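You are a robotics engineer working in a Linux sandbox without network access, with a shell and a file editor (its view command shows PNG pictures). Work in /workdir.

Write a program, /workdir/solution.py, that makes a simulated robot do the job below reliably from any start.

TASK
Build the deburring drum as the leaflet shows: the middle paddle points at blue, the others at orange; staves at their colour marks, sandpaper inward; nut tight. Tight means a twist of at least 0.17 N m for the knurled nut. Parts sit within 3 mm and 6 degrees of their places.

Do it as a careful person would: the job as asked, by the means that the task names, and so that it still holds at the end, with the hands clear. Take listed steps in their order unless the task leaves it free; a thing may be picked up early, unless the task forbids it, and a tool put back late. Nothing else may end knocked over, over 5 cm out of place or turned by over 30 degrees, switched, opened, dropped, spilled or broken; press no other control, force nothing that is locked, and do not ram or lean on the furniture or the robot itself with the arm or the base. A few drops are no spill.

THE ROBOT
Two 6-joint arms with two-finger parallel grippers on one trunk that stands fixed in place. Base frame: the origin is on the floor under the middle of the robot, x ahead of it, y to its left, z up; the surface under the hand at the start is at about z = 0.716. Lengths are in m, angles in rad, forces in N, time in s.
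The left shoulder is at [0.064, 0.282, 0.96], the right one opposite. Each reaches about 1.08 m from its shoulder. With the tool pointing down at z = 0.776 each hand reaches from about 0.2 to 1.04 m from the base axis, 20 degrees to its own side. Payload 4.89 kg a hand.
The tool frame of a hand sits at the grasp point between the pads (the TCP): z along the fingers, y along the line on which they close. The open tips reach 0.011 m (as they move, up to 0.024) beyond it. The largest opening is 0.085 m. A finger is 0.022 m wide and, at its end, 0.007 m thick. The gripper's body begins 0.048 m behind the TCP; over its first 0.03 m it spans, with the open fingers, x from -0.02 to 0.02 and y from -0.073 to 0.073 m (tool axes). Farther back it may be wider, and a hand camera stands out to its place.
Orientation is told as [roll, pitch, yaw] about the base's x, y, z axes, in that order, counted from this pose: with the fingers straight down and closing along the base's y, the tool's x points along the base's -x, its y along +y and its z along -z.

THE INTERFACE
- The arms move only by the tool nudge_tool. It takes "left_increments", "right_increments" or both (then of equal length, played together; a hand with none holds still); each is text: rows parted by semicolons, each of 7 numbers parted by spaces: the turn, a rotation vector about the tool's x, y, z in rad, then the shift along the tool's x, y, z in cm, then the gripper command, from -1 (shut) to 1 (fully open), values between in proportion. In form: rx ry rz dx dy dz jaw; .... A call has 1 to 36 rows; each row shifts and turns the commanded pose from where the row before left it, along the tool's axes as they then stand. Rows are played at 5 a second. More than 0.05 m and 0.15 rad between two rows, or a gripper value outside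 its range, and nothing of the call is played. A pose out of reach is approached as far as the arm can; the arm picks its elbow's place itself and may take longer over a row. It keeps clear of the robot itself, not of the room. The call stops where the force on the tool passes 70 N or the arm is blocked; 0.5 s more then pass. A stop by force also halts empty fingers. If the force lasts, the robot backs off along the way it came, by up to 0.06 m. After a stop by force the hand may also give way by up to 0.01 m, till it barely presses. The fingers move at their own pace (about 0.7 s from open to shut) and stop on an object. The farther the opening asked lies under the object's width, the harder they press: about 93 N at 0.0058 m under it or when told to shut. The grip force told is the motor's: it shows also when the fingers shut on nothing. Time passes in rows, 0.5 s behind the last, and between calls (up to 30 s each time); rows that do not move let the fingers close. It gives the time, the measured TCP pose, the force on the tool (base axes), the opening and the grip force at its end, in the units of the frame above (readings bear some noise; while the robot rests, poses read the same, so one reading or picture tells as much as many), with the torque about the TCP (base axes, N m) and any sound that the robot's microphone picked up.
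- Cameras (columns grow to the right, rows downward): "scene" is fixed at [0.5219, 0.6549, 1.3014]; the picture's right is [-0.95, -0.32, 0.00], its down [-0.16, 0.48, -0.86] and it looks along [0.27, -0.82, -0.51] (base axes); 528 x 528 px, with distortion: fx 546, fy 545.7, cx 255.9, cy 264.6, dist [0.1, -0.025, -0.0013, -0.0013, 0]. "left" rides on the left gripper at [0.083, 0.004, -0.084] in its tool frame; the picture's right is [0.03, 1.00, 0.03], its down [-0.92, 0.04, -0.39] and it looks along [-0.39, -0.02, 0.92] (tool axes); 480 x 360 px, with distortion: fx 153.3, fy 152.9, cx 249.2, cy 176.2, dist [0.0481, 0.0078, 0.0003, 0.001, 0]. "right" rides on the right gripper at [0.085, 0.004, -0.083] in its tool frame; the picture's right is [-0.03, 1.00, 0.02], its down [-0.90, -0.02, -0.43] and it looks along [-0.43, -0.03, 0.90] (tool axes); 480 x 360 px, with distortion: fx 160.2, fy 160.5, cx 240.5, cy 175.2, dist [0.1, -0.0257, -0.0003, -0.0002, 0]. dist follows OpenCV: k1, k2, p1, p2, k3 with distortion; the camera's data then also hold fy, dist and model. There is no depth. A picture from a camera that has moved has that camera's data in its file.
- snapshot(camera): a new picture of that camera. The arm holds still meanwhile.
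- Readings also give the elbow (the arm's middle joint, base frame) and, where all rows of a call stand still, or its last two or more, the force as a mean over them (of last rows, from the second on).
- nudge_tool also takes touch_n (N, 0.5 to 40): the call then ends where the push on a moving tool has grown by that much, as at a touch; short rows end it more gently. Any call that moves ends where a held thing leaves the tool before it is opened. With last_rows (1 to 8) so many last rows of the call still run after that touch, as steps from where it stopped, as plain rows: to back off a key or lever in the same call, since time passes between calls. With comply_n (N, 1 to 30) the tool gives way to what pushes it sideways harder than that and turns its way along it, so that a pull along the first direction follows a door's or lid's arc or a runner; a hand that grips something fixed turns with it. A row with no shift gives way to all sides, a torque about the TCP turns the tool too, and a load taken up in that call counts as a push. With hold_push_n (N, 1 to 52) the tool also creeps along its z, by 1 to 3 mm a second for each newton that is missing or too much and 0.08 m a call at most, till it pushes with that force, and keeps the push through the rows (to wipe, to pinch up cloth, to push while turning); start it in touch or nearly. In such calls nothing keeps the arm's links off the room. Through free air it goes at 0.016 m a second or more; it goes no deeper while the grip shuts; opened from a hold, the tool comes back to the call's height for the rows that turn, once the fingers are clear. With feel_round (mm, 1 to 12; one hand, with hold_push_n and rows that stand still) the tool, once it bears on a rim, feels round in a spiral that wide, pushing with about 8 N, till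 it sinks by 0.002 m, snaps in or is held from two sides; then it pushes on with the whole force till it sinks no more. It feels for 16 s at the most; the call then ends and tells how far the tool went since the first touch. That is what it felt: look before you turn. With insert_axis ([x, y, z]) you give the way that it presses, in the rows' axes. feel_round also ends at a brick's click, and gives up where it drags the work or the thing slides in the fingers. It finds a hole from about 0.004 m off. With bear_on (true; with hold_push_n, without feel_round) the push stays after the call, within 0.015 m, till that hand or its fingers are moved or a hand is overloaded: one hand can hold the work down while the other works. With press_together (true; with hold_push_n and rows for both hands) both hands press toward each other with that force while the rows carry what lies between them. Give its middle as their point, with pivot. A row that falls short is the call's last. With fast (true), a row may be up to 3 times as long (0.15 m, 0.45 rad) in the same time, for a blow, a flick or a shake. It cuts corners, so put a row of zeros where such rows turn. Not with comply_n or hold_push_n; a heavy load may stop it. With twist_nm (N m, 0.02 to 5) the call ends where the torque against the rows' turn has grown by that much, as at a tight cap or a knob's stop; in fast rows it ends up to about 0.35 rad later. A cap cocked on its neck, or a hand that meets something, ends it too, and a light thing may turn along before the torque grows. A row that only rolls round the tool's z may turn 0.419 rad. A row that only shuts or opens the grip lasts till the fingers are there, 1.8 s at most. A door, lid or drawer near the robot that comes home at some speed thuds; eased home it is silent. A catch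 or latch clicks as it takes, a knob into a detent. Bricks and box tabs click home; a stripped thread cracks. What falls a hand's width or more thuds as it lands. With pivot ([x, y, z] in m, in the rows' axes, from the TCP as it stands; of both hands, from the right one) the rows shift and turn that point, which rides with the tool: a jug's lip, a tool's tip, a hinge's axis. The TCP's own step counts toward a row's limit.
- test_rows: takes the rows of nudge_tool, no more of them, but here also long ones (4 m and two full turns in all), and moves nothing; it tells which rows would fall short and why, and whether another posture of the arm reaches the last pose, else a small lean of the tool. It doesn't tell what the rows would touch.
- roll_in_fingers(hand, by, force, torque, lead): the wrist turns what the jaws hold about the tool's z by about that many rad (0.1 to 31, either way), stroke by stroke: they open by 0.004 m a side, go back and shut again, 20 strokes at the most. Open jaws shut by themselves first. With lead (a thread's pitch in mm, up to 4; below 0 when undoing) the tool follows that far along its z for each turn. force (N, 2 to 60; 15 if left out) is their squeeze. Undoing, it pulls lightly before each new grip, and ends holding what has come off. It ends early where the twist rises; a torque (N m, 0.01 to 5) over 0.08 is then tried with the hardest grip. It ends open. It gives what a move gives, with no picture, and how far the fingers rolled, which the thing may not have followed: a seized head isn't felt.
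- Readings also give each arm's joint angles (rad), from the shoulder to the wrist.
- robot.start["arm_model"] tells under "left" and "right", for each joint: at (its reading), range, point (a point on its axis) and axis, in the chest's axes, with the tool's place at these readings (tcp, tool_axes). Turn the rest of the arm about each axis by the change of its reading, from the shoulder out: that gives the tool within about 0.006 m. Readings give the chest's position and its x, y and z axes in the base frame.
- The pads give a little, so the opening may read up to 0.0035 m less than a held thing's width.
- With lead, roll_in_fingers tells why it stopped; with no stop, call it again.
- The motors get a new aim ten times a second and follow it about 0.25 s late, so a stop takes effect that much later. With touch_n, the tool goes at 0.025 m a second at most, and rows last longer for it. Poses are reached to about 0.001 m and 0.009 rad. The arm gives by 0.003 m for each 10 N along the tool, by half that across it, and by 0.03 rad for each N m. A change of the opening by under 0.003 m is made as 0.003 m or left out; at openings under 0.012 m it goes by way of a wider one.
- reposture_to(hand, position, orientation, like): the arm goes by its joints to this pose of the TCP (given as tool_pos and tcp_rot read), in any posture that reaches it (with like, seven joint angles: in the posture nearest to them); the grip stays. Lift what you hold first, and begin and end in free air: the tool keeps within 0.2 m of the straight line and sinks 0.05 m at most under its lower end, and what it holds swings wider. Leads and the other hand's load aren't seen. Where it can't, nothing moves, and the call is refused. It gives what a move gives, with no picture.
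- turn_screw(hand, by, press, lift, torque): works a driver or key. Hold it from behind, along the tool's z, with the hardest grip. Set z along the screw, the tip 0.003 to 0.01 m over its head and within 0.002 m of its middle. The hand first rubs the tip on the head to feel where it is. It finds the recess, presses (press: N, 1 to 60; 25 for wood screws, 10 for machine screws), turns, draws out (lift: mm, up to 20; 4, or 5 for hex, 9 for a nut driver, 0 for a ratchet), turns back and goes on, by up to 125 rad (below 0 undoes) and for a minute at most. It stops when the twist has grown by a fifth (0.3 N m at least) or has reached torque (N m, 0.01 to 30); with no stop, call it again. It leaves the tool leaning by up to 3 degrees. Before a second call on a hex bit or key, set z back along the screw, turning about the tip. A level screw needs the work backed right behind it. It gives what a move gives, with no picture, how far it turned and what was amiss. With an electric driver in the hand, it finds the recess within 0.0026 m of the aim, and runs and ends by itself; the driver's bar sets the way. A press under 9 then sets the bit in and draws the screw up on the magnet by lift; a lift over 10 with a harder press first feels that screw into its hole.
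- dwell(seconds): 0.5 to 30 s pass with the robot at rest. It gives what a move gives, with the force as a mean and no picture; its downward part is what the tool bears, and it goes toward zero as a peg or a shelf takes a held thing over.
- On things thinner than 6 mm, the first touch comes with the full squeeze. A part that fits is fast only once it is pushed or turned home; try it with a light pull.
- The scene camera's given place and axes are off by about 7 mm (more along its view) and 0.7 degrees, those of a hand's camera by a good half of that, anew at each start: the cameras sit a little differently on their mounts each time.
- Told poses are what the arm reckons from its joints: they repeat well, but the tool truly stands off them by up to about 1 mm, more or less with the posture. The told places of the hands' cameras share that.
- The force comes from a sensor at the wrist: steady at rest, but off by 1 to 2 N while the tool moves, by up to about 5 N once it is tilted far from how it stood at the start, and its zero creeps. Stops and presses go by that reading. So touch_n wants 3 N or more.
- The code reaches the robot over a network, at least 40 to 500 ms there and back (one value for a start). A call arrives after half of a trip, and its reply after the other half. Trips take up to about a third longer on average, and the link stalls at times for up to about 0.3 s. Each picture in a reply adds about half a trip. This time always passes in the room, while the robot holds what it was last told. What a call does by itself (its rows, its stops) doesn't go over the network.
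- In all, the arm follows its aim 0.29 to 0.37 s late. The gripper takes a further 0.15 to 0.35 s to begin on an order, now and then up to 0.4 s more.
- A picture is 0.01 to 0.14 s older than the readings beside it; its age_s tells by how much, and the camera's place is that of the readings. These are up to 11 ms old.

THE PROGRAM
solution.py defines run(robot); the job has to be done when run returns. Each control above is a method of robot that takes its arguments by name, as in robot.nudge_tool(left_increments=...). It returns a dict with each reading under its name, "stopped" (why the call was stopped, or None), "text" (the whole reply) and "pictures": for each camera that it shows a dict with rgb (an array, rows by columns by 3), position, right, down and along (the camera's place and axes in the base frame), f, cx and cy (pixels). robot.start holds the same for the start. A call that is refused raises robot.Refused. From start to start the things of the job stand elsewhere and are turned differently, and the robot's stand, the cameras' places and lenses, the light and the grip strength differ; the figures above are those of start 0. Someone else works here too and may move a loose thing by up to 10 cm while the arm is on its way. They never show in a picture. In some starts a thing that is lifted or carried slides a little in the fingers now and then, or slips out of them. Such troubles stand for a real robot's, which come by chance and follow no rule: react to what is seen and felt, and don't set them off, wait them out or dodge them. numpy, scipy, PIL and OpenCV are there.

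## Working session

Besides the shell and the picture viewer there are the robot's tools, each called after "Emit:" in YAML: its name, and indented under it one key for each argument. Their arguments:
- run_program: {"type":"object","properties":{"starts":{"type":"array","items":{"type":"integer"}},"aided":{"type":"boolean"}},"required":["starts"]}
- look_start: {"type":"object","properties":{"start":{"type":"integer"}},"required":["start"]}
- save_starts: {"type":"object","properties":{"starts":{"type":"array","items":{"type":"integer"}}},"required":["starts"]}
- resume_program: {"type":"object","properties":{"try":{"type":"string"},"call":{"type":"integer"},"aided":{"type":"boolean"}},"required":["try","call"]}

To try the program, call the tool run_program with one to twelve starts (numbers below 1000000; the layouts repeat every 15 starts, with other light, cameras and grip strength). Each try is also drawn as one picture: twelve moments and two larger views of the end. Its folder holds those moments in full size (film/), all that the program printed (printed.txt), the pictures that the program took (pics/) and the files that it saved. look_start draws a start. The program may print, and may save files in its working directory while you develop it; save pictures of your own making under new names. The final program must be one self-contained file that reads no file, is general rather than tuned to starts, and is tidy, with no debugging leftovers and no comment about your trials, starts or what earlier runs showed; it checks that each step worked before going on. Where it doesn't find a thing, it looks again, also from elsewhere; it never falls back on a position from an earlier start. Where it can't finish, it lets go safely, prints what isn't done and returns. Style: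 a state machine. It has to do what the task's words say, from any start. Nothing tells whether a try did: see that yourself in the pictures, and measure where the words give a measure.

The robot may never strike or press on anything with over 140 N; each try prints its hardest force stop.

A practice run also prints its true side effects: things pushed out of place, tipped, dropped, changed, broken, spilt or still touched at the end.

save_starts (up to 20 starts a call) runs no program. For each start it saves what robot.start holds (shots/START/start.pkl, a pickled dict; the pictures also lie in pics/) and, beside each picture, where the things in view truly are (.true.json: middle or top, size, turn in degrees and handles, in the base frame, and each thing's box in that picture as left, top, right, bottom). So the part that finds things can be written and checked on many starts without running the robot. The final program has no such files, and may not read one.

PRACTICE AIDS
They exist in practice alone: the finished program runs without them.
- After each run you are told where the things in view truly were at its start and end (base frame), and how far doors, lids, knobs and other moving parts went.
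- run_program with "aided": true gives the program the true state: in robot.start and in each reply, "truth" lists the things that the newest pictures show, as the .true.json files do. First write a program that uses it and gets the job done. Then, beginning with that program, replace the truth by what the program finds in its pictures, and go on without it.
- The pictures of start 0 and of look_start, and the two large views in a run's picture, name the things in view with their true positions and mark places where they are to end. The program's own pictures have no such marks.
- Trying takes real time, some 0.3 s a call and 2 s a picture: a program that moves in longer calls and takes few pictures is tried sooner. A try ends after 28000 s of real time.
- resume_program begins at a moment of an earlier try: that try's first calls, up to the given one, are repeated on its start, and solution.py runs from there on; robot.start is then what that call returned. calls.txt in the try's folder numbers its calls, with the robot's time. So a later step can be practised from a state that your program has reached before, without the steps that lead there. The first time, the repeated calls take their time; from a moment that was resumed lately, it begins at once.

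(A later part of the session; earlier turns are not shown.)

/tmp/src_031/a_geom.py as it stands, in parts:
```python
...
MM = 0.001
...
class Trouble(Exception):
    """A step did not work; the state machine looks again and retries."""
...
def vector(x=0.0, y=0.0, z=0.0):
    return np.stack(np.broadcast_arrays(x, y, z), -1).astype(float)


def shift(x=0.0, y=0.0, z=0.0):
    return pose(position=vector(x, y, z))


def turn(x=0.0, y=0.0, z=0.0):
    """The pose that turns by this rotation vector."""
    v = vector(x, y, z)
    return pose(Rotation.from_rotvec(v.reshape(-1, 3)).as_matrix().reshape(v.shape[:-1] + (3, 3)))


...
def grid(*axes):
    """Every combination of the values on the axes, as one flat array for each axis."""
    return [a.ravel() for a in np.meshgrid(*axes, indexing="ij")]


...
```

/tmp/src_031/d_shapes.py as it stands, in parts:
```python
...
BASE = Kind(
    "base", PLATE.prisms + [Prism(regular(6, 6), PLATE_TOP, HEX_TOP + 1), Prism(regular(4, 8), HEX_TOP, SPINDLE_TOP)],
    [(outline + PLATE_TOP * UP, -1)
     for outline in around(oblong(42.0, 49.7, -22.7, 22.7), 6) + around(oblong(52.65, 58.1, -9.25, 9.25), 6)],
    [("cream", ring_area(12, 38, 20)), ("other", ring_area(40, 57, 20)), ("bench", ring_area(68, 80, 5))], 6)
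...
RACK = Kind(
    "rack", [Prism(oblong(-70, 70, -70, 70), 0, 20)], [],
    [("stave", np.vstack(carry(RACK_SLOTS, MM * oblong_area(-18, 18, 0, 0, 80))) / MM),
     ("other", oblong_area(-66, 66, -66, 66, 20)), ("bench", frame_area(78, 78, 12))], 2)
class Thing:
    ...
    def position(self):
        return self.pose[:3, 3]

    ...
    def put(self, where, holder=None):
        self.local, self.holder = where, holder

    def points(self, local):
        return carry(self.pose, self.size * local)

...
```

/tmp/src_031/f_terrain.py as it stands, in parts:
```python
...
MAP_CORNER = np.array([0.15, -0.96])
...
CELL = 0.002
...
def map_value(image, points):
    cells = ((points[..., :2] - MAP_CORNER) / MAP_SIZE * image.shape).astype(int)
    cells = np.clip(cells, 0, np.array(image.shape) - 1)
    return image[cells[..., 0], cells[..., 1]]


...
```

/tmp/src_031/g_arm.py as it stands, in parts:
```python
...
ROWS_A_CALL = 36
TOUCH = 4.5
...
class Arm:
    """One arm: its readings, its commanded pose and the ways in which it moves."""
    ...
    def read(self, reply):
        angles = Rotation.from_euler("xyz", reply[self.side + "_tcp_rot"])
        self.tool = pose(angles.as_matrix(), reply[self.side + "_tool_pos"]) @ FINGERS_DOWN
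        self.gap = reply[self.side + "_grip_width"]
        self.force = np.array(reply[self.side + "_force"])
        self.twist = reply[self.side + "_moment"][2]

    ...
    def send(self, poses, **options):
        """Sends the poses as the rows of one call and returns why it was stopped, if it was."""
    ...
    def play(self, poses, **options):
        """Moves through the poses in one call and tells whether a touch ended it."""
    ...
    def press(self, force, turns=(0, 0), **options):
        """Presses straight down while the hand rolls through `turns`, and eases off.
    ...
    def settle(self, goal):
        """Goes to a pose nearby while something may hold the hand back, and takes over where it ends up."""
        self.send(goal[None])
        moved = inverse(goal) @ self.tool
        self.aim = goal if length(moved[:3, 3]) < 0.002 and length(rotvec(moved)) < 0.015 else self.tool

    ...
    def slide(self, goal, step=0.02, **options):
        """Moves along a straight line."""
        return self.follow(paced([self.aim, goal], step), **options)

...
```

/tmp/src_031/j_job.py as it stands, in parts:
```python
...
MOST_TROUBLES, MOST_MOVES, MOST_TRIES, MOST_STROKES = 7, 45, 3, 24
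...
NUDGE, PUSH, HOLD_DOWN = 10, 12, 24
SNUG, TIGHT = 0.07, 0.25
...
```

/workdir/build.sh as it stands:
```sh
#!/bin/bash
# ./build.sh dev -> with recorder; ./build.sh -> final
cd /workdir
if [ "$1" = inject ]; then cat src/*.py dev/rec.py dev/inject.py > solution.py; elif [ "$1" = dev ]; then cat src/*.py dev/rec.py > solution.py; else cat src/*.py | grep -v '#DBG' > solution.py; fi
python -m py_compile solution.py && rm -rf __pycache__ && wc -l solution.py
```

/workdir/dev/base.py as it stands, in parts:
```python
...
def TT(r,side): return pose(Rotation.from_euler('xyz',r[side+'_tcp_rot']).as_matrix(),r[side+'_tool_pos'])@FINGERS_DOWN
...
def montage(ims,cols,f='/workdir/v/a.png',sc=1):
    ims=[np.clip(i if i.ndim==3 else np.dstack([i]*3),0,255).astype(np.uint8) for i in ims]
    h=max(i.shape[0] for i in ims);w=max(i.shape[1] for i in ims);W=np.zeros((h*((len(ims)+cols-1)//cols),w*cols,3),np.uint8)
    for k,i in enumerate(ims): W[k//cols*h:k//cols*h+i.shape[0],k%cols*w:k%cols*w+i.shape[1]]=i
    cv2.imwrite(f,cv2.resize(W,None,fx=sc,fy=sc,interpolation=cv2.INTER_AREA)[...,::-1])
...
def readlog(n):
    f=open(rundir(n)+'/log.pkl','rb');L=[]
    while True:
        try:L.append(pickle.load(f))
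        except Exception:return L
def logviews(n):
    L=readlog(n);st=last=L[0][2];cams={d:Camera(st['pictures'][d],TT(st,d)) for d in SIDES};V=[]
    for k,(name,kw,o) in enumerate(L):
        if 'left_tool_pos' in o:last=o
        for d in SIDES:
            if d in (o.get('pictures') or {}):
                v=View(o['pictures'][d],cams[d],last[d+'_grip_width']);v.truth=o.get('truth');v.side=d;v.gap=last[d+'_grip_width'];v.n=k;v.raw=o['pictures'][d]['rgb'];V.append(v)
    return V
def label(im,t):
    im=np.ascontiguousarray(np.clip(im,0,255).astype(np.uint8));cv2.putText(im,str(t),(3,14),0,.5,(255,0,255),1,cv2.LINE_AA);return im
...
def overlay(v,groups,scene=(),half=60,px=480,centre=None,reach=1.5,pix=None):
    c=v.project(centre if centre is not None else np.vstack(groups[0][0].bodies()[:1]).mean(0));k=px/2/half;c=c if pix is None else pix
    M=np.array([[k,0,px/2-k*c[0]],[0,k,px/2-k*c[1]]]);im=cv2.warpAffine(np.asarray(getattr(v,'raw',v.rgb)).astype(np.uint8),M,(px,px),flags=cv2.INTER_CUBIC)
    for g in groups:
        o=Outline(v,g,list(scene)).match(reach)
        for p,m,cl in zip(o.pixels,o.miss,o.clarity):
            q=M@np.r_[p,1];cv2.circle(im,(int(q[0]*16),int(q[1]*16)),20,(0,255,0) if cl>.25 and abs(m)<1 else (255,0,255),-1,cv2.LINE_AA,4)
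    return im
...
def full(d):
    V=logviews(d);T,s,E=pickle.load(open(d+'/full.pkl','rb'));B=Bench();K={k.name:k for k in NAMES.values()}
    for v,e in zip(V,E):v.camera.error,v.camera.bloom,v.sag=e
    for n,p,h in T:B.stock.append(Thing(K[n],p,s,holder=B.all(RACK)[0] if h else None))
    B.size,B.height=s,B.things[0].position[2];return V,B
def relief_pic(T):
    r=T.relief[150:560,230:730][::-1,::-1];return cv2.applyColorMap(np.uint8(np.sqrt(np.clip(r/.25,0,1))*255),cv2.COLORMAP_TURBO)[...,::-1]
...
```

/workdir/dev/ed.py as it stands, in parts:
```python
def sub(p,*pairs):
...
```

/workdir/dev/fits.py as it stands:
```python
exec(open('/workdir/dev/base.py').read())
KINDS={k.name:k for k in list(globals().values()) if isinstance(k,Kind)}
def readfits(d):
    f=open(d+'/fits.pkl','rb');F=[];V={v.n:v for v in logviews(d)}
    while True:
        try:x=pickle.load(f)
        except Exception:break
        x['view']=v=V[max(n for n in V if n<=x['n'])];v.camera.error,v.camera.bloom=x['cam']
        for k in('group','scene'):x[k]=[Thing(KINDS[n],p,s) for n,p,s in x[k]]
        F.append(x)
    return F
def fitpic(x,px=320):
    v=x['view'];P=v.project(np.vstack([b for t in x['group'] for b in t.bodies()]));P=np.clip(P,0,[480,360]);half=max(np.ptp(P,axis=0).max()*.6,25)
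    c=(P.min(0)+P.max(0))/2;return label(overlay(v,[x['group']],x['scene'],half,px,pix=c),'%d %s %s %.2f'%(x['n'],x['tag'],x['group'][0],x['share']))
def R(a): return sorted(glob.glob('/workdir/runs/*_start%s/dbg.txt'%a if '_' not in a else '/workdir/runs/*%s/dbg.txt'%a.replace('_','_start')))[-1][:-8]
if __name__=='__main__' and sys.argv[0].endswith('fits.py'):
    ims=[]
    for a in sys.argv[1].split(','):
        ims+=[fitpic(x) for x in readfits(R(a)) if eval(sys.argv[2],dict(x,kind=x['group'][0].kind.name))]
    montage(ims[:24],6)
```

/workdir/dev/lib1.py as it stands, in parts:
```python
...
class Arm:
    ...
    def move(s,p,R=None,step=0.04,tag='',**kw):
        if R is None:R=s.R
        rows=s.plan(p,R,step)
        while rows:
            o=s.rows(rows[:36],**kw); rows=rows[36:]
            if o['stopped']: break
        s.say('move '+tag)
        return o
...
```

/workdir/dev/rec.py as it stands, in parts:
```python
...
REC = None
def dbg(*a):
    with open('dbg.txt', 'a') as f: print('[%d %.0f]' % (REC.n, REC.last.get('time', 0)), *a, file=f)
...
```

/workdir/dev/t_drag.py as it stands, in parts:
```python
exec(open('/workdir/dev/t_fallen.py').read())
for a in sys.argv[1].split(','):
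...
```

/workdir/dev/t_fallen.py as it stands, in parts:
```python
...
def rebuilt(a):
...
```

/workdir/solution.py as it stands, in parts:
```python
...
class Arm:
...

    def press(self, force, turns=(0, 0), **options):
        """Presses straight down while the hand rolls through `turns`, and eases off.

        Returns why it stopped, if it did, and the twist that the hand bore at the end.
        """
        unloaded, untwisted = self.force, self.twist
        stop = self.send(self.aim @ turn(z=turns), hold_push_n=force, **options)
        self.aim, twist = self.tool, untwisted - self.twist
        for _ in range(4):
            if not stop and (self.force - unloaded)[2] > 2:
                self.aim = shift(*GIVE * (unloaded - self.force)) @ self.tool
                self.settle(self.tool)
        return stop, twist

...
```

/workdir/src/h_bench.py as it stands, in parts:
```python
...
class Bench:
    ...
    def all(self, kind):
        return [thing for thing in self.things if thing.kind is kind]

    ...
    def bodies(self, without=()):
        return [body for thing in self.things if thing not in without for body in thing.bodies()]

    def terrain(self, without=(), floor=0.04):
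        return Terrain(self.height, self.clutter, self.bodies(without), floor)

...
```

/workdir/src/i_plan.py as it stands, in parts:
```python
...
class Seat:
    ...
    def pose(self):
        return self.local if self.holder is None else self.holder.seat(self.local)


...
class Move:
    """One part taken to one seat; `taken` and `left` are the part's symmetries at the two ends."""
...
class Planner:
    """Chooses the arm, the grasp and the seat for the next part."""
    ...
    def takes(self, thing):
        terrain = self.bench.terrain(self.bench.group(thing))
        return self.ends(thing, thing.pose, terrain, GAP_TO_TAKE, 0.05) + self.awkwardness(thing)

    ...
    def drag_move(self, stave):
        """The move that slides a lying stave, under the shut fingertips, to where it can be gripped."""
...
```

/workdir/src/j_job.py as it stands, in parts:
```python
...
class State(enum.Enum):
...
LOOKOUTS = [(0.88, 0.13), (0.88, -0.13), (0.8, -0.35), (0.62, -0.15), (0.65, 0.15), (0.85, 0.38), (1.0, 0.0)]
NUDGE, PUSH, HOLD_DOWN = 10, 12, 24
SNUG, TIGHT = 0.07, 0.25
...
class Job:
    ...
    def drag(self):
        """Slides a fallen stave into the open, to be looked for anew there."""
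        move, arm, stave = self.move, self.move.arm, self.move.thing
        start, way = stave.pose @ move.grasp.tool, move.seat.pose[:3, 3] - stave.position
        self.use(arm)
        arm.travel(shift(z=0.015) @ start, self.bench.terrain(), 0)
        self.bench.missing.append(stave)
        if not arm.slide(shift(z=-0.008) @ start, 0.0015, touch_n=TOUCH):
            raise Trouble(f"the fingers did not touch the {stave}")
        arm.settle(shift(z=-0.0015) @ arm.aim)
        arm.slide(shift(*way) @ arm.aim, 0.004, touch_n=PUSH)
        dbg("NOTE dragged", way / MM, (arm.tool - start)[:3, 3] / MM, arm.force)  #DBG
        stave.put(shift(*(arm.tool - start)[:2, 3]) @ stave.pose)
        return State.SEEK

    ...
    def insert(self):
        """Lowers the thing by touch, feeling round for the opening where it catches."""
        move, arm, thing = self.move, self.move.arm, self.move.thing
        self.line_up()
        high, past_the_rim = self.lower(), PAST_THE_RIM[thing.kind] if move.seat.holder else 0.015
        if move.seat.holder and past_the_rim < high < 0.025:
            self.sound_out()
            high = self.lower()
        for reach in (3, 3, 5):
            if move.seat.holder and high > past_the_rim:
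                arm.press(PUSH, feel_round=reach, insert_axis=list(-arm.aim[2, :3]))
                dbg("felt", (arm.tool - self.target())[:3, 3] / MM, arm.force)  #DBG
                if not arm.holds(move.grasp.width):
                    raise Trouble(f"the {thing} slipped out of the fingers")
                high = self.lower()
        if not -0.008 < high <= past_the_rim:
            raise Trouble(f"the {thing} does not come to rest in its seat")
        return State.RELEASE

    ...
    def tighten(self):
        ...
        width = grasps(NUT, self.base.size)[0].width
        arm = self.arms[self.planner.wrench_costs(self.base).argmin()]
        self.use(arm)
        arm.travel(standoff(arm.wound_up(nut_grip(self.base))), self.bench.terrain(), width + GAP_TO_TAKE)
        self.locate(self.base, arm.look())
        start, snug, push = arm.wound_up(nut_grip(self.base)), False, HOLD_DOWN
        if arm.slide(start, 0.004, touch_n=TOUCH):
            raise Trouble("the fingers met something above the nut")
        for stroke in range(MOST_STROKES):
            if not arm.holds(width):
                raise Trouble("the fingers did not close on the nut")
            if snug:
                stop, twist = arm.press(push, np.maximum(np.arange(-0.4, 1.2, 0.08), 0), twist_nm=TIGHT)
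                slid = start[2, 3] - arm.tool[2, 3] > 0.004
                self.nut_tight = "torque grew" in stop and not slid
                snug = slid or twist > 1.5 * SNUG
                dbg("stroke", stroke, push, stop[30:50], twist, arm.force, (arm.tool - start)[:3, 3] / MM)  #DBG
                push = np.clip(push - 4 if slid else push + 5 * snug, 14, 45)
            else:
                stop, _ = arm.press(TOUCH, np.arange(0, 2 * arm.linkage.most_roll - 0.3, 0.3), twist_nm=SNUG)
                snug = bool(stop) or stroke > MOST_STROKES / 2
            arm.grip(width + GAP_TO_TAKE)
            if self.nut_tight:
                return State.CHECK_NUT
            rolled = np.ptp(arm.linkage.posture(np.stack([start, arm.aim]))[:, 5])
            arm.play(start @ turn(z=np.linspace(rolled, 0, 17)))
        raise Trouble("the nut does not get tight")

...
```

```bash
cd /workdir && export OMP_NUM_THREADS=1 OPENBLAS_NUM_THREADS=1 && cp dev/inject.py dev/inject_flip.py && cat > dev/inject.py <<'E'


# ---- dev-only: drops a stave and forces drags
_follow, _rng, _done = Arm.follow, None, set()
MOST_TROUBLES = 4
_leaflet = leaflet
def leaflet(base):
    JOB.base_sited = True
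    return [_leaflet(base)[3 + int(1000 * base.position[0]) % 2]]
def _inject(self, legs, **o):
    global _rng
    if _rng is None:
        _rng = np.random.default_rng(_zlib.crc32(REC.start['pictures']['left']['rgb'].tobytes())); _rng.random()
    t = JOB.move and JOB.move.thing
    if STATE is State.CARRY and not _done:
        _done.add(t)
        rows = np.concatenate(legs); n = len(rows); k = _rng.integers(n // 2, n); rows = rows[np.minimum(np.arange(k), n - 1)]
        while len(rows) > 36: self.play(rows[:30]); rows = rows[30:]
        self.jaws = np.r_[np.zeros(len(rows) - 4), np.full(4, max(self.gap + 0.006, 0.013))]; self.send(rows); self.jaws = 0; self.aim = self.tool
        raise Trouble('injected %s %d/%d' % (t, k, n))
    return _follow(self, legs, **o)
Arm.follow = _inject
_next, _drag, _cheapest = Planner.next_move, Planner.drag_move, cheapest
def _next_move(self, seats, placed, fallen):
    m = _next(self, seats, placed, fallen)
    if _done and not fallen: JOB.moves = 99
    if fallen: dbg('NOTE takes %.1f' % self.takes(fallen[0]).min(), 'paper up' if fallen[0].pose[2, 1] > 0 else 'paper down')
    return Move(np.inf) if fallen and JOB.drags < 2 and abs(fallen[0].pose[2, 1]) > .75 else m
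def _drag_move(self, stave):
    global cheapest
    cheapest = lambda L: _rng.choice([m for m in L if m.cost < 9] or [Move(np.inf)])
    try: return _drag(self, stave)
    finally: cheapest = _cheapest
Planner.next_move, Planner.drag_move = _next_move, _drag_move
E
./build.sh inject
cat > dev/t_drag2.py <<'E'
exec(open('/workdir/dev/t_fallen.py').read())
rng=np.random.default_rng(0);ims=[]
for a in sys.argv[1].split(','):
    B,t,W,P,seats=rebuilt(a);T=B.terrain([t]);base,rack=B.all(BASE)[0],B.all(RACK)[0];n=free=solved=0;im=np.ascontiguousarray(relief_pic(T))
    patch=vector(*grid(MM*np.linspace(-21,21,8),0,MM*np.linspace(0,88,15)))
    while n<40:
        c=rack.position+(base.position-rack.position)*rng.uniform(-.2,1.2)+vector(*rng.normal(size=2)*.06,.003)
        t.put(shift(*c)@turn(z=rng.uniform(0,6.3))@turn(x=np.pi/2)@shift(z=-.044))
        if map_value(T.relief,t.points(patch)).max()>0: continue
        n+=1;col=(0,255,0)
        if P.takes(t).min()<50: free+=1
        elif P.drag_move(t).cost<50: solved+=1;col=(255,255,0)
        else: col=(255,0,255)
        q=(t.bodies()[0][:,:2]-MAP_CORNER)/CELL;q=np.c_[729-q[:,1],559-q[:,0]]
        if col[0]:cv2.polylines(im,[cv2.convexHull(np.int32(q))],True,col)
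    print(a,n,free,solved);ims.append(im)
montage(ims,3)
E
time python dev/t_drag2.py 025_35,026_57,026_62
```

```text
2233 solution.py
025_35 40 31 8
026_57 40 36 4
026_62 40 36 4
real	0m40.079s
user	0m39.059s
sys	0m0.375s
```

Emit:
run_program:
  starts: [77,78,79,80,81]
  aided: true

```text
start 77: the program ran to its end; ended at 498 s after 168 calls; force stops 0; side effects: none; picture: runs/033_start77/film.png
truly, at the start (base frame, m): drum base middle [0.781, -0.075, 0.802], turned -97.0 degrees; sanding stave middle [0.783, 0.155, 0.772], turned 106.0 degrees; sanding stave middle [0.888, 0.184, 0.772], turned 106.0 degrees; sanding stave middle [0.857, 0.093, 0.772], turned -74.0 degrees; sanding stave middle [0.836, 0.17, 0.772], turned -74.0 degrees; sanding stave middle [0.805, 0.078, 0.772], turned -76.0 degrees; sanding stave middle [0.91, 0.108, 0.772], turned 106.0 degrees; drum paddle middle [0.677, 0.123, 0.732], turned -100.0 degrees; drum paddle middle [0.636, -0.006, 0.732], turned -143.0 degrees; drum paddle middle [0.677, -0.214, 0.732], turned -18.0 degrees; drum end disc middle [0.692, -0.344, 0.736], turned -80.0 degrees; ball bearing middle [0.629, -0.098, 0.726], turned -114.0 degrees; drive pulley middle [0.552, -0.29, 0.729], turned -62.0 degrees; knurled nut middle [0.783, -0.221, 0.729], turned -113.0 degrees; red plug middle [0.564, -0.376, 0.725], turned -39.0 degrees; thumb nut middle [0.746, 0.279, 0.729], turned -93.0 degrees
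truly, at the end (base frame, m): drum base middle [0.731, -0.038, 0.802], turned -95.0 degrees; sanding stave middle [0.71, 0.006, 0.772], turned -155.0 degrees; sanding stave middle [0.889, 0.184, 0.772], turned 106.0 degrees; sanding stave middle [0.858, 0.093, 0.772], turned -74.0 degrees; sanding stave middle [0.836, 0.17, 0.772], turned -74.0 degrees; sanding stave middle [0.805, 0.078, 0.772], turned -76.0 degrees; sanding stave middle [0.91, 0.108, 0.772], turned 106.0 degrees; drum paddle middle [0.677, 0.123, 0.732], turned -100.0 degrees; drum paddle middle [0.636, -0.006, 0.732], turned -143.0 degrees; drum paddle middle [0.677, -0.214, 0.732], turned -18.0 degrees; drum end disc middle [0.692, -0.344, 0.736], turned -80.0 degrees; ball bearing middle [0.629, -0.098, 0.726], turned -114.0 degrees; drive pulley middle [0.552, -0.29, 0.729], turned -62.0 degrees; knurled nut middle [0.783, -0.221, 0.729], turned -113.0 degrees; blue plug middle [0.518, -0.475, 0.725], turned -39.0 degrees; black plug middle [0.589, -0.478, 0.726], turned 7.0 degrees

start 78: the program ran to its end; ended at 414 s after 145 calls; force stops 0; side effects: none; picture: runs/033_start78/film.png
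truly, at the start (base frame, m): drum base middle [0.729, -0.215, 0.798], turned -49.0 degrees; sanding stave middle [0.753, -0.035, 0.77], turned 90.0 degrees; sanding stave middle [0.754, 0.042, 0.77], turned -90.0 degrees; sanding stave middle [0.807, 0.042, 0.77], turned -89.0 degrees; sanding stave middle [0.806, -0.036, 0.77], turned -90.0 degrees; sanding stave middle [0.7, -0.035, 0.77], turned -90.0 degrees; sanding stave middle [0.7, 0.043, 0.77], turned -90.0 degrees; drum paddle middle [0.561, -0.498, 0.73], turned 30.0 degrees; drum paddle middle [0.541, -0.098, 0.73], turned 161.0 degrees; drum paddle middle [0.537, -0.236, 0.73], turned -16.0 degrees; drum end disc middle [0.726, -0.424, 0.734], turned -109.0 degrees; ball bearing middle [0.481, -0.367, 0.724], turned 145.0 degrees; drive pulley middle [0.592, 0.057, 0.728], turned -101.0 degrees; knurled nut middle [0.518, -0.297, 0.727], turned -52.0 degrees; thumb nut middle [0.623, 0.164, 0.727], turned -125.0 degrees; press punch middle [0.643, 0.262, 0.746], turned -106.0 degrees
truly, at the end (base frame, m): drum base middle [0.728, -0.215, 0.798], turned -49.0 degrees; sanding stave middle [0.753, -0.035, 0.77], turned 90.0 degrees; sanding stave middle [0.719, -0.168, 0.77], turned 10.0 degrees; sanding stave middle [0.807, 0.042, 0.77], turned -89.0 degrees; sanding stave middle [0.693, -0.245, 0.77], turned -49.0 degrees; sanding stave middle [0.7, -0.035, 0.77], turned -90.0 degrees; sanding stave middle [0.7, 0.043, 0.77], turned -90.0 degrees; drum paddle middle [0.561, -0.498, 0.73], turned 30.0 degrees; drum paddle middle [0.541, -0.098, 0.73], turned 161.0 degrees; drum paddle middle [0.537, -0.236, 0.73], turned -16.0 degrees; drum end disc middle [0.726, -0.424, 0.734], turned -109.0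 degrees; ball bearing middle [0.481, -0.367, 0.724], turned 145.0 degrees; drive pulley middle [0.592, 0.057, 0.728], turned -101.0 degrees; knurled nut middle [0.518, -0.297, 0.727], turned -52.0 degrees; black plug middle [0.499, -0.61, 0.725], turned -48.0 degrees; red plug middle [0.474, -0.564, 0.724], turned -14.0 degrees

start 79: the program ran to its end; ended at 343 s after 128 calls; force stops 0; side effects: none; picture: runs/033_start79/film.png
truly, at the start (base frame, m): drum base middle [0.892, 0.243, 0.793], turned 120.0 degrees; sanding stave middle [0.698, 0.498, 0.765], turned 81.0 degrees; sanding stave middle [0.75, 0.489, 0.765], turned 81.0 degrees; sanding stave middle [0.789, 0.405, 0.765], turned -99.0 degrees; sanding stave middle [0.738, 0.414, 0.765], turned 82.0 degrees; sanding stave middle [0.686, 0.422, 0.765], turned -99.0 degrees; sanding stave middle [0.802, 0.481, 0.765], turned 81.0 degrees; drum paddle middle [0.761, 0.285, 0.726], turned -174.0 degrees; drum paddle middle [0.71, 0.14, 0.726], turned -138.0 degrees; drum paddle middle [0.704, 0.049, 0.726], turned 144.0 degrees; drum end disc middle [0.902, 0.051, 0.73], turned -103.0 degrees; ball bearing middle [0.79, 0.172, 0.72], turned -99.0 degrees; drive pulley middle [0.88, -0.07, 0.724], turned 41.0 degrees; knurled nut middle [0.755, -0.109, 0.723], turned -87.0 degrees; thumb nut middle [0.62, 0.521, 0.723], turned -135.0 degrees; stave rack middle [0.744, 0.452, 0.726], turned -99.0 degrees
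truly, at the end (base frame, m): drum base middle [0.893, 0.242, 0.793], turned 120.0 degrees; sanding stave middle [0.698, 0.498, 0.765], turned 81.0 degrees; sanding stave middle [0.75, 0.489, 0.765], turned 81.0 degrees; sanding stave middle [0.789, 0.405, 0.765], turned -99.0 degrees; sanding stave middle [0.853, 0.265, 0.765], turned 60.0 degrees; sanding stave middle [0.686, 0.422, 0.765], turned -99.0 degrees; sanding stave middle [0.933, 0.265, 0.765], turned -60.0 degrees; drum paddle middle [0.761, 0.285, 0.726], turned -174.0 degrees; drum paddle middle [0.71, 0.14, 0.726], turned -138.0 degrees; drum paddle middle [0.704, 0.049, 0.726], turned 144.0 degrees; drum end disc middle [0.902, 0.051, 0.73], turned -103.0 degrees; ball bearing middle [0.79, 0.172, 0.72], turned -99.0 degrees; drive pulley middle [0.88, -0.07, 0.724], turned 41.0 degrees; knurled nut middle [0.755, -0.109, 0.723], turned -87.0 degrees; press punch middle [0.622, 0.627, 0.74], turned -77.0 degrees; press punch middle [0.655, 0.635, 0.74], turned -77.0 degrees

start 80: the program ran to its end; ended at 271 s after 97 calls; force stops 0; side effects: none; picture: runs/033_start80/film.png
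truly, at the start (base frame, m): drum base middle [0.932, 0.105, 0.788], turned 81.0 degrees; sanding stave middle [0.914, 0.273, 0.76], turned 113.0 degrees; sanding stave middle [0.867, 0.253, 0.76], turned 113.0 degrees; sanding stave middle [0.933, 0.363, 0.76], turned -67.0 degrees; sanding stave middle [0.885, 0.342, 0.76], turned -67.0 degrees; sanding stave middle [0.962, 0.293, 0.76], turned -67.0 degrees; sanding stave middle [0.837, 0.322, 0.76], turned -67.0 degrees; drum paddle middle [0.785, 0.149, 0.722], turned 41.0 degrees; drum paddle middle [0.735, 0.068, 0.722], turned -123.0 degrees; drum paddle middle [0.745, -0.024, 0.722], turned -167.0 degrees; drum end disc middle [0.951, -0.089, 0.725], turned -170.0 degrees; ball bearing middle [0.808, -0.169, 0.716], turned 161.0 degrees; drive pulley middle [0.76, -0.209, 0.719], turned -168.0 degrees; knurled nut middle [0.917, -0.261, 0.719], turned -179.0 degrees; press punch middle [0.722, 0.543, 0.738], turned -112.0 degrees; press punch middle [0.756, 0.528, 0.738], turned -112.0 degrees
truly, at the end (base frame, m): drum base middle [0.932, 0.106, 0.788], turned 80.0 degrees; sanding stave middle [0.948, 0.063, 0.76], turned -160.0 degrees; sanding stave middle [0.867, 0.253, 0.76], turned 113.0 degrees; sanding stave middle [0.961, 0.141, 0.76], turned 140.0 degrees; sanding stave middle [0.885, 0.342, 0.76], turned -67.0 degrees; sanding stave middle [0.962, 0.293, 0.76], turned -67.0 degrees; sanding stave middle [0.838, 0.322, 0.76], turned -67.0 degrees; drum paddle middle [0.785, 0.149, 0.722], turned 41.0 degrees; drum paddle middle [0.735, 0.068, 0.722], turned -123.0 degrees; drum paddle middle [0.745, -0.024, 0.722], turned -167.0 degrees; drum end disc middle [0.951, -0.089, 0.725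], turned -170.0 degrees; ball bearing middle [0.808, -0.169, 0.716], turned 161.0 degrees; drive pulley middle [0.76, -0.209, 0.719], turned -168.0 degrees; knurled nut middle [0.917, -0.261, 0.719], turned -179.0 degrees; press punch middle [0.756, 0.528, 0.738], turned -112.0 degrees; press punch middle [0.79, 0.514, 0.738], turned -112.0 degrees

start 81: the program ran to its end; ended at 532 s after 202 calls; force stops 0; side effects: none; picture: runs/033_start81/film.png
truly, at the start (base frame, m): drum base middle [0.744, -0.11, 0.801], turned 22.0 degrees; sanding stave middle [0.764, 0.09, 0.771], turned -80.0 degrees; sanding stave middle [0.71, 0.08, 0.771], turned 99.0 degrees; sanding stave middle [0.819, 0.1, 0.771], turned -80.0 degrees; sanding stave middle [0.695, 0.159, 0.771], turned -80.0 degrees; sanding stave middle [0.804, 0.179, 0.771], turned -81.0 degrees; sanding stave middle [0.75, 0.169, 0.771], turned -80.0 degrees; drum paddle middle [0.599, 0.132, 0.73], turned 98.0 degrees; drum paddle middle [0.596, -0.25, 0.73], turned -88.0 degrees; drum paddle middle [0.586, -0.134, 0.73], turned -56.0 degrees; drum end disc middle [0.767, -0.306, 0.733], turned -157.0 degrees; ball bearing middle [0.569, -0.352, 0.723], turned 76.0 degrees; drive pulley middle [0.597, -0.033, 0.727], turned 119.0 degrees; knurled nut middle [0.625, -0.299, 0.726], turned -63.0 degrees; black plug middle [0.661, -0.408, 0.724], turned -35.0 degrees; green plug middle [0.783, -0.461, 0.723], turned 54.0 degrees
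truly, at the end (base frame, m): drum base middle [0.744, -0.11, 0.801], turned 22.0 degrees; sanding stave middle [0.714, -0.149, 0.771], turned 142.0 degrees; sanding stave middle [0.71, 0.08, 0.771], turned 100.0 degrees; sanding stave middle [0.726, -0.065, 0.771], turned 22.0 degrees; sanding stave middle [0.695, 0.16, 0.771], turned -80.0 degrees; sanding stave middle [0.793, -0.118, 0.771], turned -98.0 degrees; sanding stave middle [0.75, 0.17, 0.771], turned -80.0 degrees; drum paddle middle [0.599, 0.132, 0.73], turned 98.0 degrees; drum paddle middle [0.596, -0.25, 0.73], turned -88.0 degrees; drum paddle middle [0.586, -0.134, 0.73], turned -56.0 degrees; drum end disc middle [0.767, -0.306, 0.733], turned -157.0 degrees; ball bearing middle [0.569, -0.352, 0.723], turned 76.0 degrees; drive pulley middle [0.597, -0.033, 0.727], turned 119.0 degrees; knurled nut middle [0.625, -0.299, 0.726], turned -63.0 degrees; punch holder middle [0.539, 0.533, 0.725], turned -92.0 degrees; blue plug middle [0.569, -0.499, 0.723], turned -11.0 degrees
```

```bash
cd /workdir && for d in runs/033*; do echo $d; grep "NOTE\|TROUBLE\|ODD" $d/dbg.txt | grep -v "left the tool" | awk '/fallen/{if(p)next; p=1; print; next} {p=0; print}' | cut -c1-130; done
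```

```text
runs/033_start77
[28 74] TROUBLE too few pictures show the base where it was
[67 212] TROUBLE injected orange stave 14/15
[81 241]   NOTE fallen orange stave 0.89 [0.0 0.0 0.0 0.0 0.0 0.0] ERR [-1.0 -0.1 2.3 -0.1] tilt 78
[89 267] NOTE takes 5.1 paper up
[95 290] NOTE dragged [25.     4.973  0.   ] [23.348  4.691  2.851] [-7.7 -2.  12.2]
[103 306]   NOTE fallen orange stave 0.93 [0.0 0.0 0.0 0.0 0.0 0.0] ERR [-0.7 0.7 2.3 -1.1] tilt 75
[111 327] NOTE takes 5.2 paper up
[116 348] NOTE dragged [-14.161  21.194   0.   ] [-14.079  21.836   0.571] [ 0.9 -0.6 -0.4]
[124 364]   NOTE fallen orange stave 0.94 [0.0 0.0 0.0 0.0 0.0 0.0] ERR [-0.6 0.7 1.6 -0.6] tilt 76
[132 386] NOTE takes 5.2 paper up
runs/033_start78
[39 118] TROUBLE injected blue stave 36/40
[54 151]   NOTE fallen blue stave 0.82 [0.0 0.0 0.0 0.0 0.0 0.0] ERR [0.1 1.0 -1.5 -0.5] tilt 90
[62 174] NOTE takes 7.2 paper down
[69 202] NOTE dragged [ 14.161 -21.194   0.   ] [ 15.021 -20.959   0.287] [-1.5  0.6  4.5]
[78 226]   NOTE fallen blue stave 0.88 [0.0 0.0 0.0 0.0 0.0 0.0] ERR [-0.7 0.0 -1.5 -0.4] tilt 90
[86 250] NOTE takes 7.0 paper down
[92 272] NOTE dragged [ 4.973 25.     0.   ] [ 5.94  24.19   0.688] [-1.  -1.3  4. ]
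[100 285]   NOTE fallen blue stave 0.85 [0.0 0.0 0.0 0.0 0.0 0.0] ERR [-0.8 0.0 -1.5 -0.2] tilt 90
[108 303] NOTE takes 6.0 paper down
runs/033_start79
[39 125] TROUBLE injected blue stave 23/37
[53 149]   NOTE fallen blue stave 0.95 [0.0 0.0 0.0 0.0 0.0 0.0] ERR [-0.0 -0.2 -0.8 0.1]
[63 176] NOTE takes 0.1 paper up
[85 223]   NOTE fallen blue stave 0.78 [0.0 0.0 0.0 0.0 0.0 0.0] ERR [-0.2 -0.3 -0.3 0.3]
[95 250] NOTE takes 0.1 paper up
runs/033_start80
[39 124] TROUBLE injected orange stave 8/14
[53 150]   NOTE fallen orange stave 0.89 [0.0 0.0 0.0 0.0 0.0 0.0] ERR [-0.2 1.3 -0.3 0.2] tilt 118
[63 176] NOTE takes 2.8 paper up
runs/033_start81
[40 118] TROUBLE injected orange stave 41/42
[54 141]   NOTE fallen orange stave 0.87 [0.0 0.0 0.0 0.0 0.0 0.0] ERR [-0.3 -0.0 2.3 0.8] tilt 74
[62 160] NOTE takes 6.0 paper up
[69 191] NOTE dragged [ 42.388 -28.323   0.   ] [ 42.89  -28.913   0.261] [-0.7  0.1  0.3]
[77 209]   NOTE fallen orange stave 0.78 [0.0 0.0 0.0 0.0 0.0 0.0] ERR [-0.6 0.3 2.0 -0.3] tilt 74
[85 227] NOTE takes 6.0 paper up
[92 257] NOTE dragged [ 21.194 -14.161   0.   ] [ 19.574 -15.123   0.845] [-0.3 -0.3  0.3]
[100 270]   NOTE fallen orange stave 0.82 [0.0 0.0 0.0 0.0 0.0 0.0] ERR [-0.4 -0.4 2.6 0.2] tilt 76
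[108 285] NOTE takes 6.0 paper up
[125 330] NOTE takes 6.0 paper up
[142 379] NOTE takes 6.0 paper up
[149 406] NOTE dragged [25.     4.973  0.   ] [24.842  4.417  1.602] [-2.2 -2.1  4.8]
[157 418]   NOTE fallen orange stave 0.94 [0.0 0.0 0.0 0.0 0.0 0.0] ERR [-0.3 -0.2 0.7 -0.3] tilt 76
[165 435] NOTE takes 4.6 paper up
```

```bash
cd /workdir && export OMP_NUM_THREADS=1 OPENBLAS_NUM_THREADS=1 && cat > dev/drags.py <<'E'
exec(open('/workdir/dev/fits.py').read().split("if __name__")[0])
import re
ims=[]
for d in sorted(glob.glob('/workdir/runs/%03d_*'%int(sys.argv[1]))):
    N=[(int(l[1:].split()[0]),l.split('dragged')[1].strip()) for l in open(d+'/dbg.txt') if 'dragged' in l]
    if not N: continue
    L=readlog(d);V=logviews(d)
    def st(vs):
        for v in vs:
            for t in v.truth or []:
                if t['name']=='sanding stave' and 20<(t['tilt'] or 0)<160: return v,t
        return None,None
    for n,txt in N:
        (v0,a),(v1,b)=st([v for v in V[::-1] if v.n<n]),st([v for v in V if v.n>n])
        side='left' if 'left_increments' in L[n][1] else 'right'
        if a and b:
            print(d[-8:],n,txt[:28],'moved',(np.array(b['centre'])-a['centre'])*1e3,'yaw',a['yaw'],b['yaw'],'tilt',a['tilt'],b['tilt'],'toolz',TT(L[n][2],side)[2,2].round(2),'F',[tuple(L[k][2][side+'_force']) for k in range(n-2,n+1)])
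            ims+=[label(overlay(v,[],[],70,300,centre=np.array(a['centre'])),'%s %d'%(d[-3:],v.n)) for v in (v0,v1)]
montage(ims,6)
E
python dev/drags.py 33
```

```text
_start77 95 [25.     4.973  0.   ] [23.3 moved [16.  3.  3.] yaw -48.0 -48.0 tilt 78 75 toolz -0.94 F [(-0.7, -1.5, 1.1), (-1.2, -1.6, 4.9), (-7.7, -2.0, 12.2)]
_start77 116 [-14.161  21.194   0.   ] [- moved [-12.  16.  -1.] yaw -48.0 -48.0 tilt 75 76 toolz -1.0 F [(0.3, 0.0, 0.5), (-0.6, 0.2, 4.1), (0.9, -0.6, -0.4)]
_start78 69 [ 14.161 -21.194   0.   ] [  moved [ 15. -21.   0.] yaw 136.0 136.0 tilt 90 90 toolz -0.94 F [(-0.9, 0.1, 2.4), (-1.6, 0.7, 6.1), (-1.5, 0.6, 4.5)]
_start78 92 [ 4.973 25.     0.   ] [ 5.9 moved [ 5. 24.  0.] yaw 136.0 136.0 tilt 90 90 toolz -1.0 F [(-0.5, 0.2, 1.3), (-0.4, 1.1, 4.7), (-1.0, -1.3, 4.0)]
_start81 69 [ 42.388 -28.323   0.   ] [  moved [ 1. -1. -1.] yaw -13.0 -12.0 tilt 74 74 toolz -1.0 F [(-0.2, -0.4, 1.1), (-1.0, -1.3, 4.3), (-0.7, 0.1, 0.3)]
_start81 92 [ 21.194 -14.161   0.   ] [  moved [ 8. -6. -1.] yaw -12.0 -11.0 tilt 74 76 toolz -1.0 F [(0.0, -0.5, 1.3), (-1.0, 0.0, 4.6), (-0.3, -0.3, 0.3)]
_start81 149 [25.     4.973  0.   ] [24.8 moved [25.  5.  0.] yaw -11.0 -12.0 tilt 76 76 toolz -1.0 F [(0.2, -0.8, 1.3), (-1.0, -0.7, 4.6), (-2.2, -2.1, 4.8)]
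```

View /workdir/v/a.png

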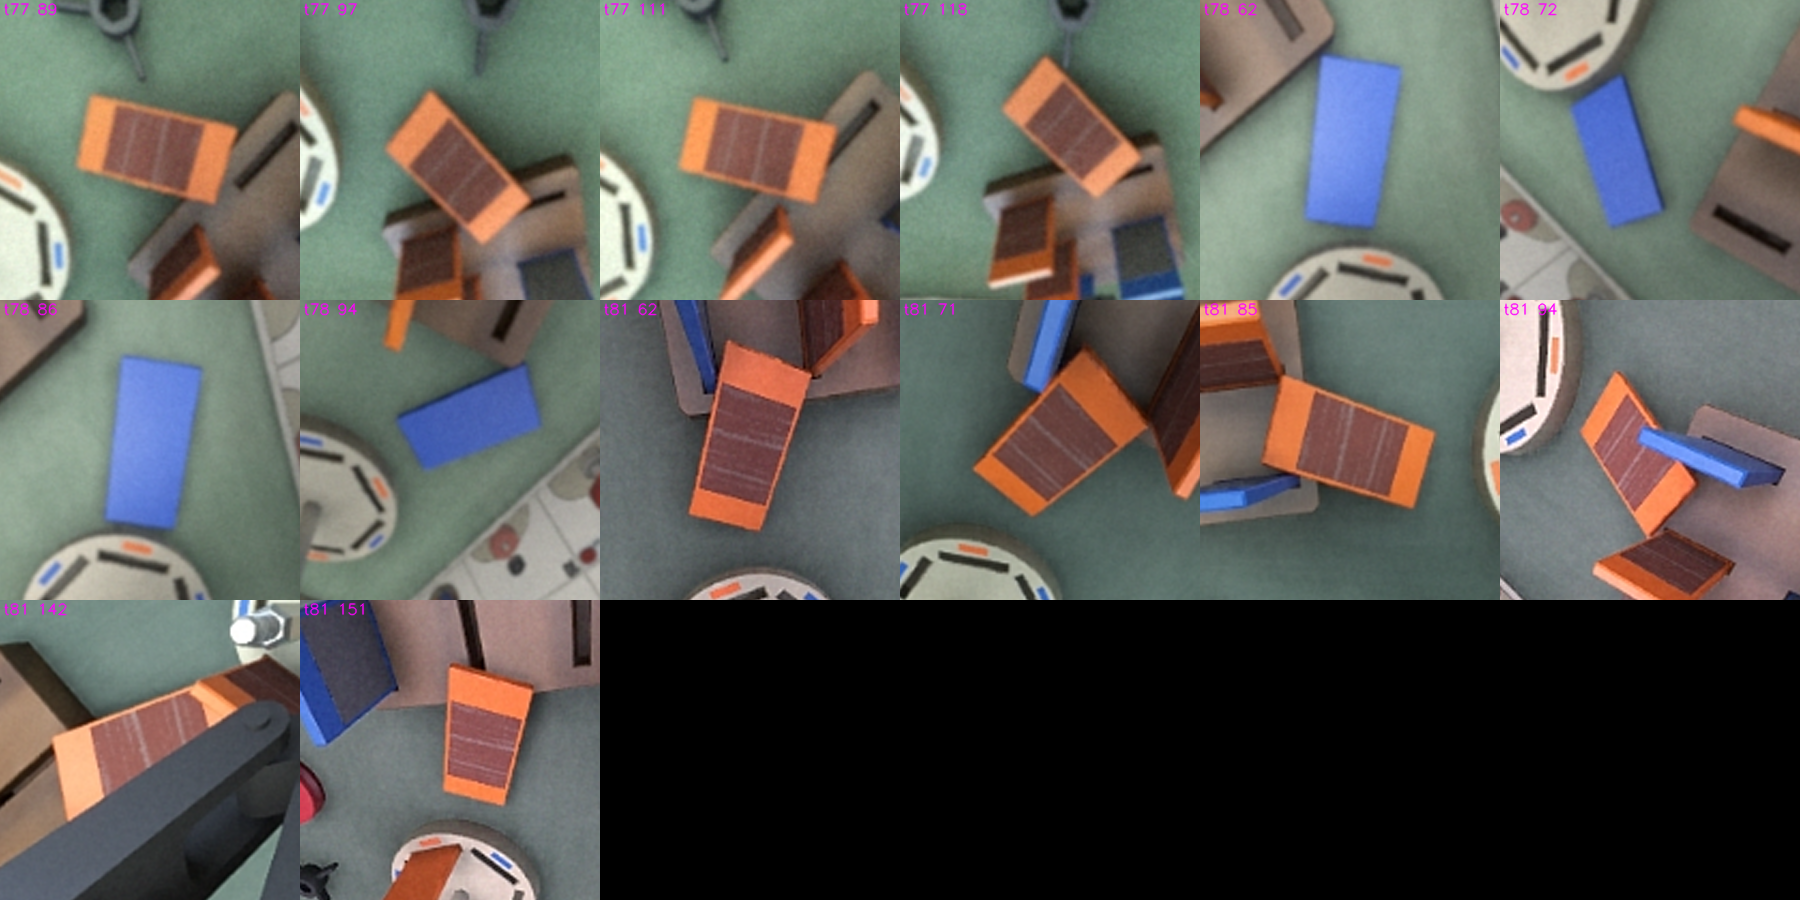

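```bash
cd /workdir && export OMP_NUM_THREADS=1 OPENBLAS_NUM_THREADS=1 && python - <<'E'
exec(open('/workdir/dev/ed.py').read())
sub('g_arm',
('    def press(self','        self.aim, twist ='),'''    def press(self, force, poses, **options):
        """Presses down while the hand goes through the poses, and eases off.

        Returns why it stopped, if it did, and the twist that the hand bore at the end.
        """
        unloaded, untwisted = self.force, self.twist
        stop = self.send(poses, hold_push_n=force, **options)
''')
sub('j_job',
'arm.press(PUSH, feel_round','arm.press(PUSH, np.stack([arm.aim] * 2), feel_round',
'''stop, twist = arm.press(push, np.maximum(np.arange(-0.4, 1.2, 0.08), 0), twist_nm=TIGHT)''',
'''stop, twist = arm.press(push, arm.aim @ slow_stroke, twist_nm=TIGHT)''',
'arm.press(TOUCH, np.arange(0, 2 * arm.linkage.most_roll - 0.3, 0.3), twist_nm=SNUG)','arm.press(TOUCH, arm.aim @ long_stroke, twist_nm=SNUG)',
'''        for stroke in range(MOST_STROKES):''','''        long_stroke = turn(z=np.arange(0, 2 * arm.linkage.most_roll - 0.3, 0.3))
        slow_stroke = turn(z=np.maximum(np.arange(-0.4, 1.2, 0.08), 0))
        for stroke in range(MOST_STROKES):''',
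'''        arm.settle(shift(z=-0.0015) @ arm.aim)
        arm.slide(shift(*way) @ arm.aim, 0.004, touch_n=PUSH)
''','''        arm.press(DRAG_PUSH, shift(*np.linspace(0, way, ROWS_A_CALL).T) @ arm.aim, insert_axis=list(-arm.aim[2, :3]))
''',
'NUDGE, PUSH, HOLD_DOWN = 10, 12, 24','DRAG_PUSH, NUDGE, PUSH, HOLD_DOWN = 6, 10, 12, 24')
E
sed -i 's/m.cost < 9\] or/m.cost < 10 and length(m.seat.pose[:3, 3] - stave.position) > .04] or/' dev/inject.py; ./build.sh inject
python dev/fits.py 032_107,032_101,023_50,022_45 "tag=='seated' and kind=='paddle'"; sed -n 1,135p src/e_vision.py
```

```text
2234 solution.py


# ------------------------------------------------- fitting parts to pictures

def in_sight(view, points, things):
    seen = sample(view.free, view.project(points)) > 0.9
    for thing in things:
        if seen.any():
            seen[seen] = ~thing.hides(points[seen], view.eye)
    return seen


class Outline:
    """Those edges of some things that a view should show, past all things in `scene`."""

    def __init__(self, view, things, scene):
        edges = np.vstack([thing.size * thing.kind.edges[:, :6] @ thing.pose[:3, :3].T for thing in things])
        points = np.vstack([thing.points(thing.kind.edges[:, 0]) for thing in things])
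        sign = np.concatenate([thing.kind.edges[:, 6, 0] for thing in things])
        self.lead, self.view = things[0], view
        pixels = view.project(points)
        normal = unit(view.project(points + 1e-4 * edges[:, 1]) - pixels) @ [[0, 1], [-1, 0]]
        widths = dot(view.project(points[:, None] + edges[:, 4:6]) - pixels[:, None], normal[:, None])
        facing = dot(edges[:, 2:4], unit(view.eye - points)[:, None])
        drawn = dot(edges[:, 2], edges[:, 3]) > 0.5
        crease = (facing > 0).all(1) & ~drawn & (sign == 0)
        keep = np.where(drawn | (sign != 0), facing[:, 0] > 0.2, (facing > 0).any(1))
        keep &= ~crease | (abs(widths).min(1) > 3)
        keep[keep] = in_sight(view, points[keep], things + [other for other in scene if other not in things])
        self.points, self.pixels, self.normal = points[keep], pixels[keep], normal[keep]
        self.local = carry(inverse(self.lead.pose), self.points) / self.lead.size
        self.sign, self.crease = (sign * np.sign(widths[:, 0]))[keep], crease[keep]

    def contrast(self, pixels, how=cv2.INTER_LINEAR):
        """How strongly the picture steps across each edge at these pixels, and which way."""
        slopes = [sample(image, pixels, how) for image in self.view.slopes]
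        x, y = self.normal.T[..., None]
        across, along = slopes[0] * x + slopes[1] * y, slopes[0] * y - slopes[1] * x
        rising = np.sign(across.sum(-1))
        return np.maximum(length(across) - 0.5 * length(along), 0) * (rising * self.sign >= 0), rising

    def scores(self, offsets):
        """How well the outline fits when the things are shifted by each of the offsets."""
        strength, _ = self.contrast(self.view.project(self.points + offsets[:, None]))
        return (np.sqrt(np.minimum(strength / 60, 1)) - 0.3) @ np.where(self.crease, 0.3, 1)

    def match(self, reach):
        """Finds each edge in the picture within `reach` pixels of where it is expected."""
        steps = np.linspace(-reach - 0.5, reach + 0.5, int(8 * reach) + 5)
        strength, rising = self.contrast(self.pixels + steps[:, None, None] * self.normal, cv2.INTER_CUBIC)
        before, here, after = strength[:-2], strength[1:-1], strength[2:]
        peaks = here * ((here >= before) & (here > after))
        best = (peaks / (1 + (steps[1:-1, None] / reach) ** 2)).argmax(0), np.arange(len(self.points))
        between = (after - before)[best] / np.maximum((4 * here - 2 * after - 2 * before)[best], 1e-6)
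        self.miss = steps[1:-1][best[0]] + np.clip(between, -0.5, 0.5) * (steps[1] - steps[0])
        self.found = self.pixels + self.miss[:, None] * self.normal
        self.clarity, self.rising = ramp(peaks[best], 3, 16), rising[1:-1][best]
        return self

    def equations(self, spread):
        """Misses in pixels, their weights, and how a shift of each point would change them."""
        self.points = self.lead.points(self.local)
        pixels = self.view.project(self.points)
        miss = dot(self.found - pixels, self.normal) - self.view.camera.bloom * self.rising
        slope = dot(self.view.project(self.points[:, None] + 1e-5 * np.eye(3)) - pixels[:, None],
                    self.normal[:, None]) / 1e-5
        return miss, 4 * self.clarity * np.where(self.crease, 0.5, 1) / (1 + (miss / spread) ** 2), slope

    def leverage(self, slope, frame):
        """How the misses change with shifts along and turns about the axes of a frame."""
        return np.c_[slope @ frame[:3, :3], np.cross(self.points - frame[:3, 3], slope) @ frame[:3, :3]]


def support(outlines):
    """The share of the expected edges that the pictures show; it is low where few were expected."""
    there = np.concatenate([((o.clarity > 0.25) & (abs(o.miss) < 1.0))[~o.crease] for o in outlines])
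    return there.sum() / (len(there) + 4)


class Estimate:
    """Least squares over named groups of unknowns, each with a spread that it is expected within."""

    def __init__(self, spreads):
        ends = np.cumsum([len(spread) for spread in spreads.values()])
        self.columns = {name: np.arange(end - len(spreads[name]), end) for name, end in zip(spreads, ends)}
        self.prior = 1 / np.maximum(np.concatenate(list(spreads.values())), 1e-6) ** 2
        self.values = np.zeros(len(self.prior))

    def __getitem__(self, name):
        return self.values[self.columns[name]]

    def motion(self, name):
        return shift(*self[name][:3]) @ turn(*self[name][3:6])

    def improve(self, equations):
        matrix, pull = np.diag(self.prior), -self.prior * self.values
        for miss, weight, terms in equations:
            columns = np.concatenate([self.columns[name] for name in terms])
            slopes = np.column_stack(list(terms.values()))
            matrix[np.ix_(columns, columns)] += slopes.T * weight @ slopes
            pull[columns] += slopes.T @ (weight * miss)
        self.values += np.linalg.solve(matrix, pull)


def nearby(radius):
    """Level offsets up to this size."""
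    steps = np.linspace(-radius, radius, 2 * int(radius / (1.2 * MM)) + 1)
    return vector(*grid(steps, steps))


def sweep(views, group, scene, offsets, yaws=(0.0,)):
    """Shifts and turns a thing, with what it holds, to where its edges fit best."""
    thing, start, best = group[0], group[0].local, -np.inf
    for yaw in yaws:
        thing.local = spun(start, yaw)
        scores = sum(Outline(view, group, scene).scores(offsets) for view in views)
        if scores.max() > best:
            best, where = scores.max(), shift(*offsets[scores.argmax()]) @ thing.local
    thing.local = where
    return best


ON_THE_BENCH = (5 * MM, 5 * MM, 0.3 * MM, 0, 0, 10 * DEG)
ANY_WAY = (5 * MM,) * 3 + (10 * DEG,) * 3


def refine(views, group, scene, spread=ON_THE_BENCH, frame=None, reaches=(2, 1.5, 1, 1)):
    """Fits a thing, with what it holds, to the edges in the views and returns their support.

    `spread` says how far it may be off along and about the axes of `frame`.
    """
    thing, start = group[0], group[0].local
    frame = shift(*thing.position) if frame is None else frame
    estimate = Estimate({"move": spread, "bloom": [0.3]})
    for reach in reaches:
```

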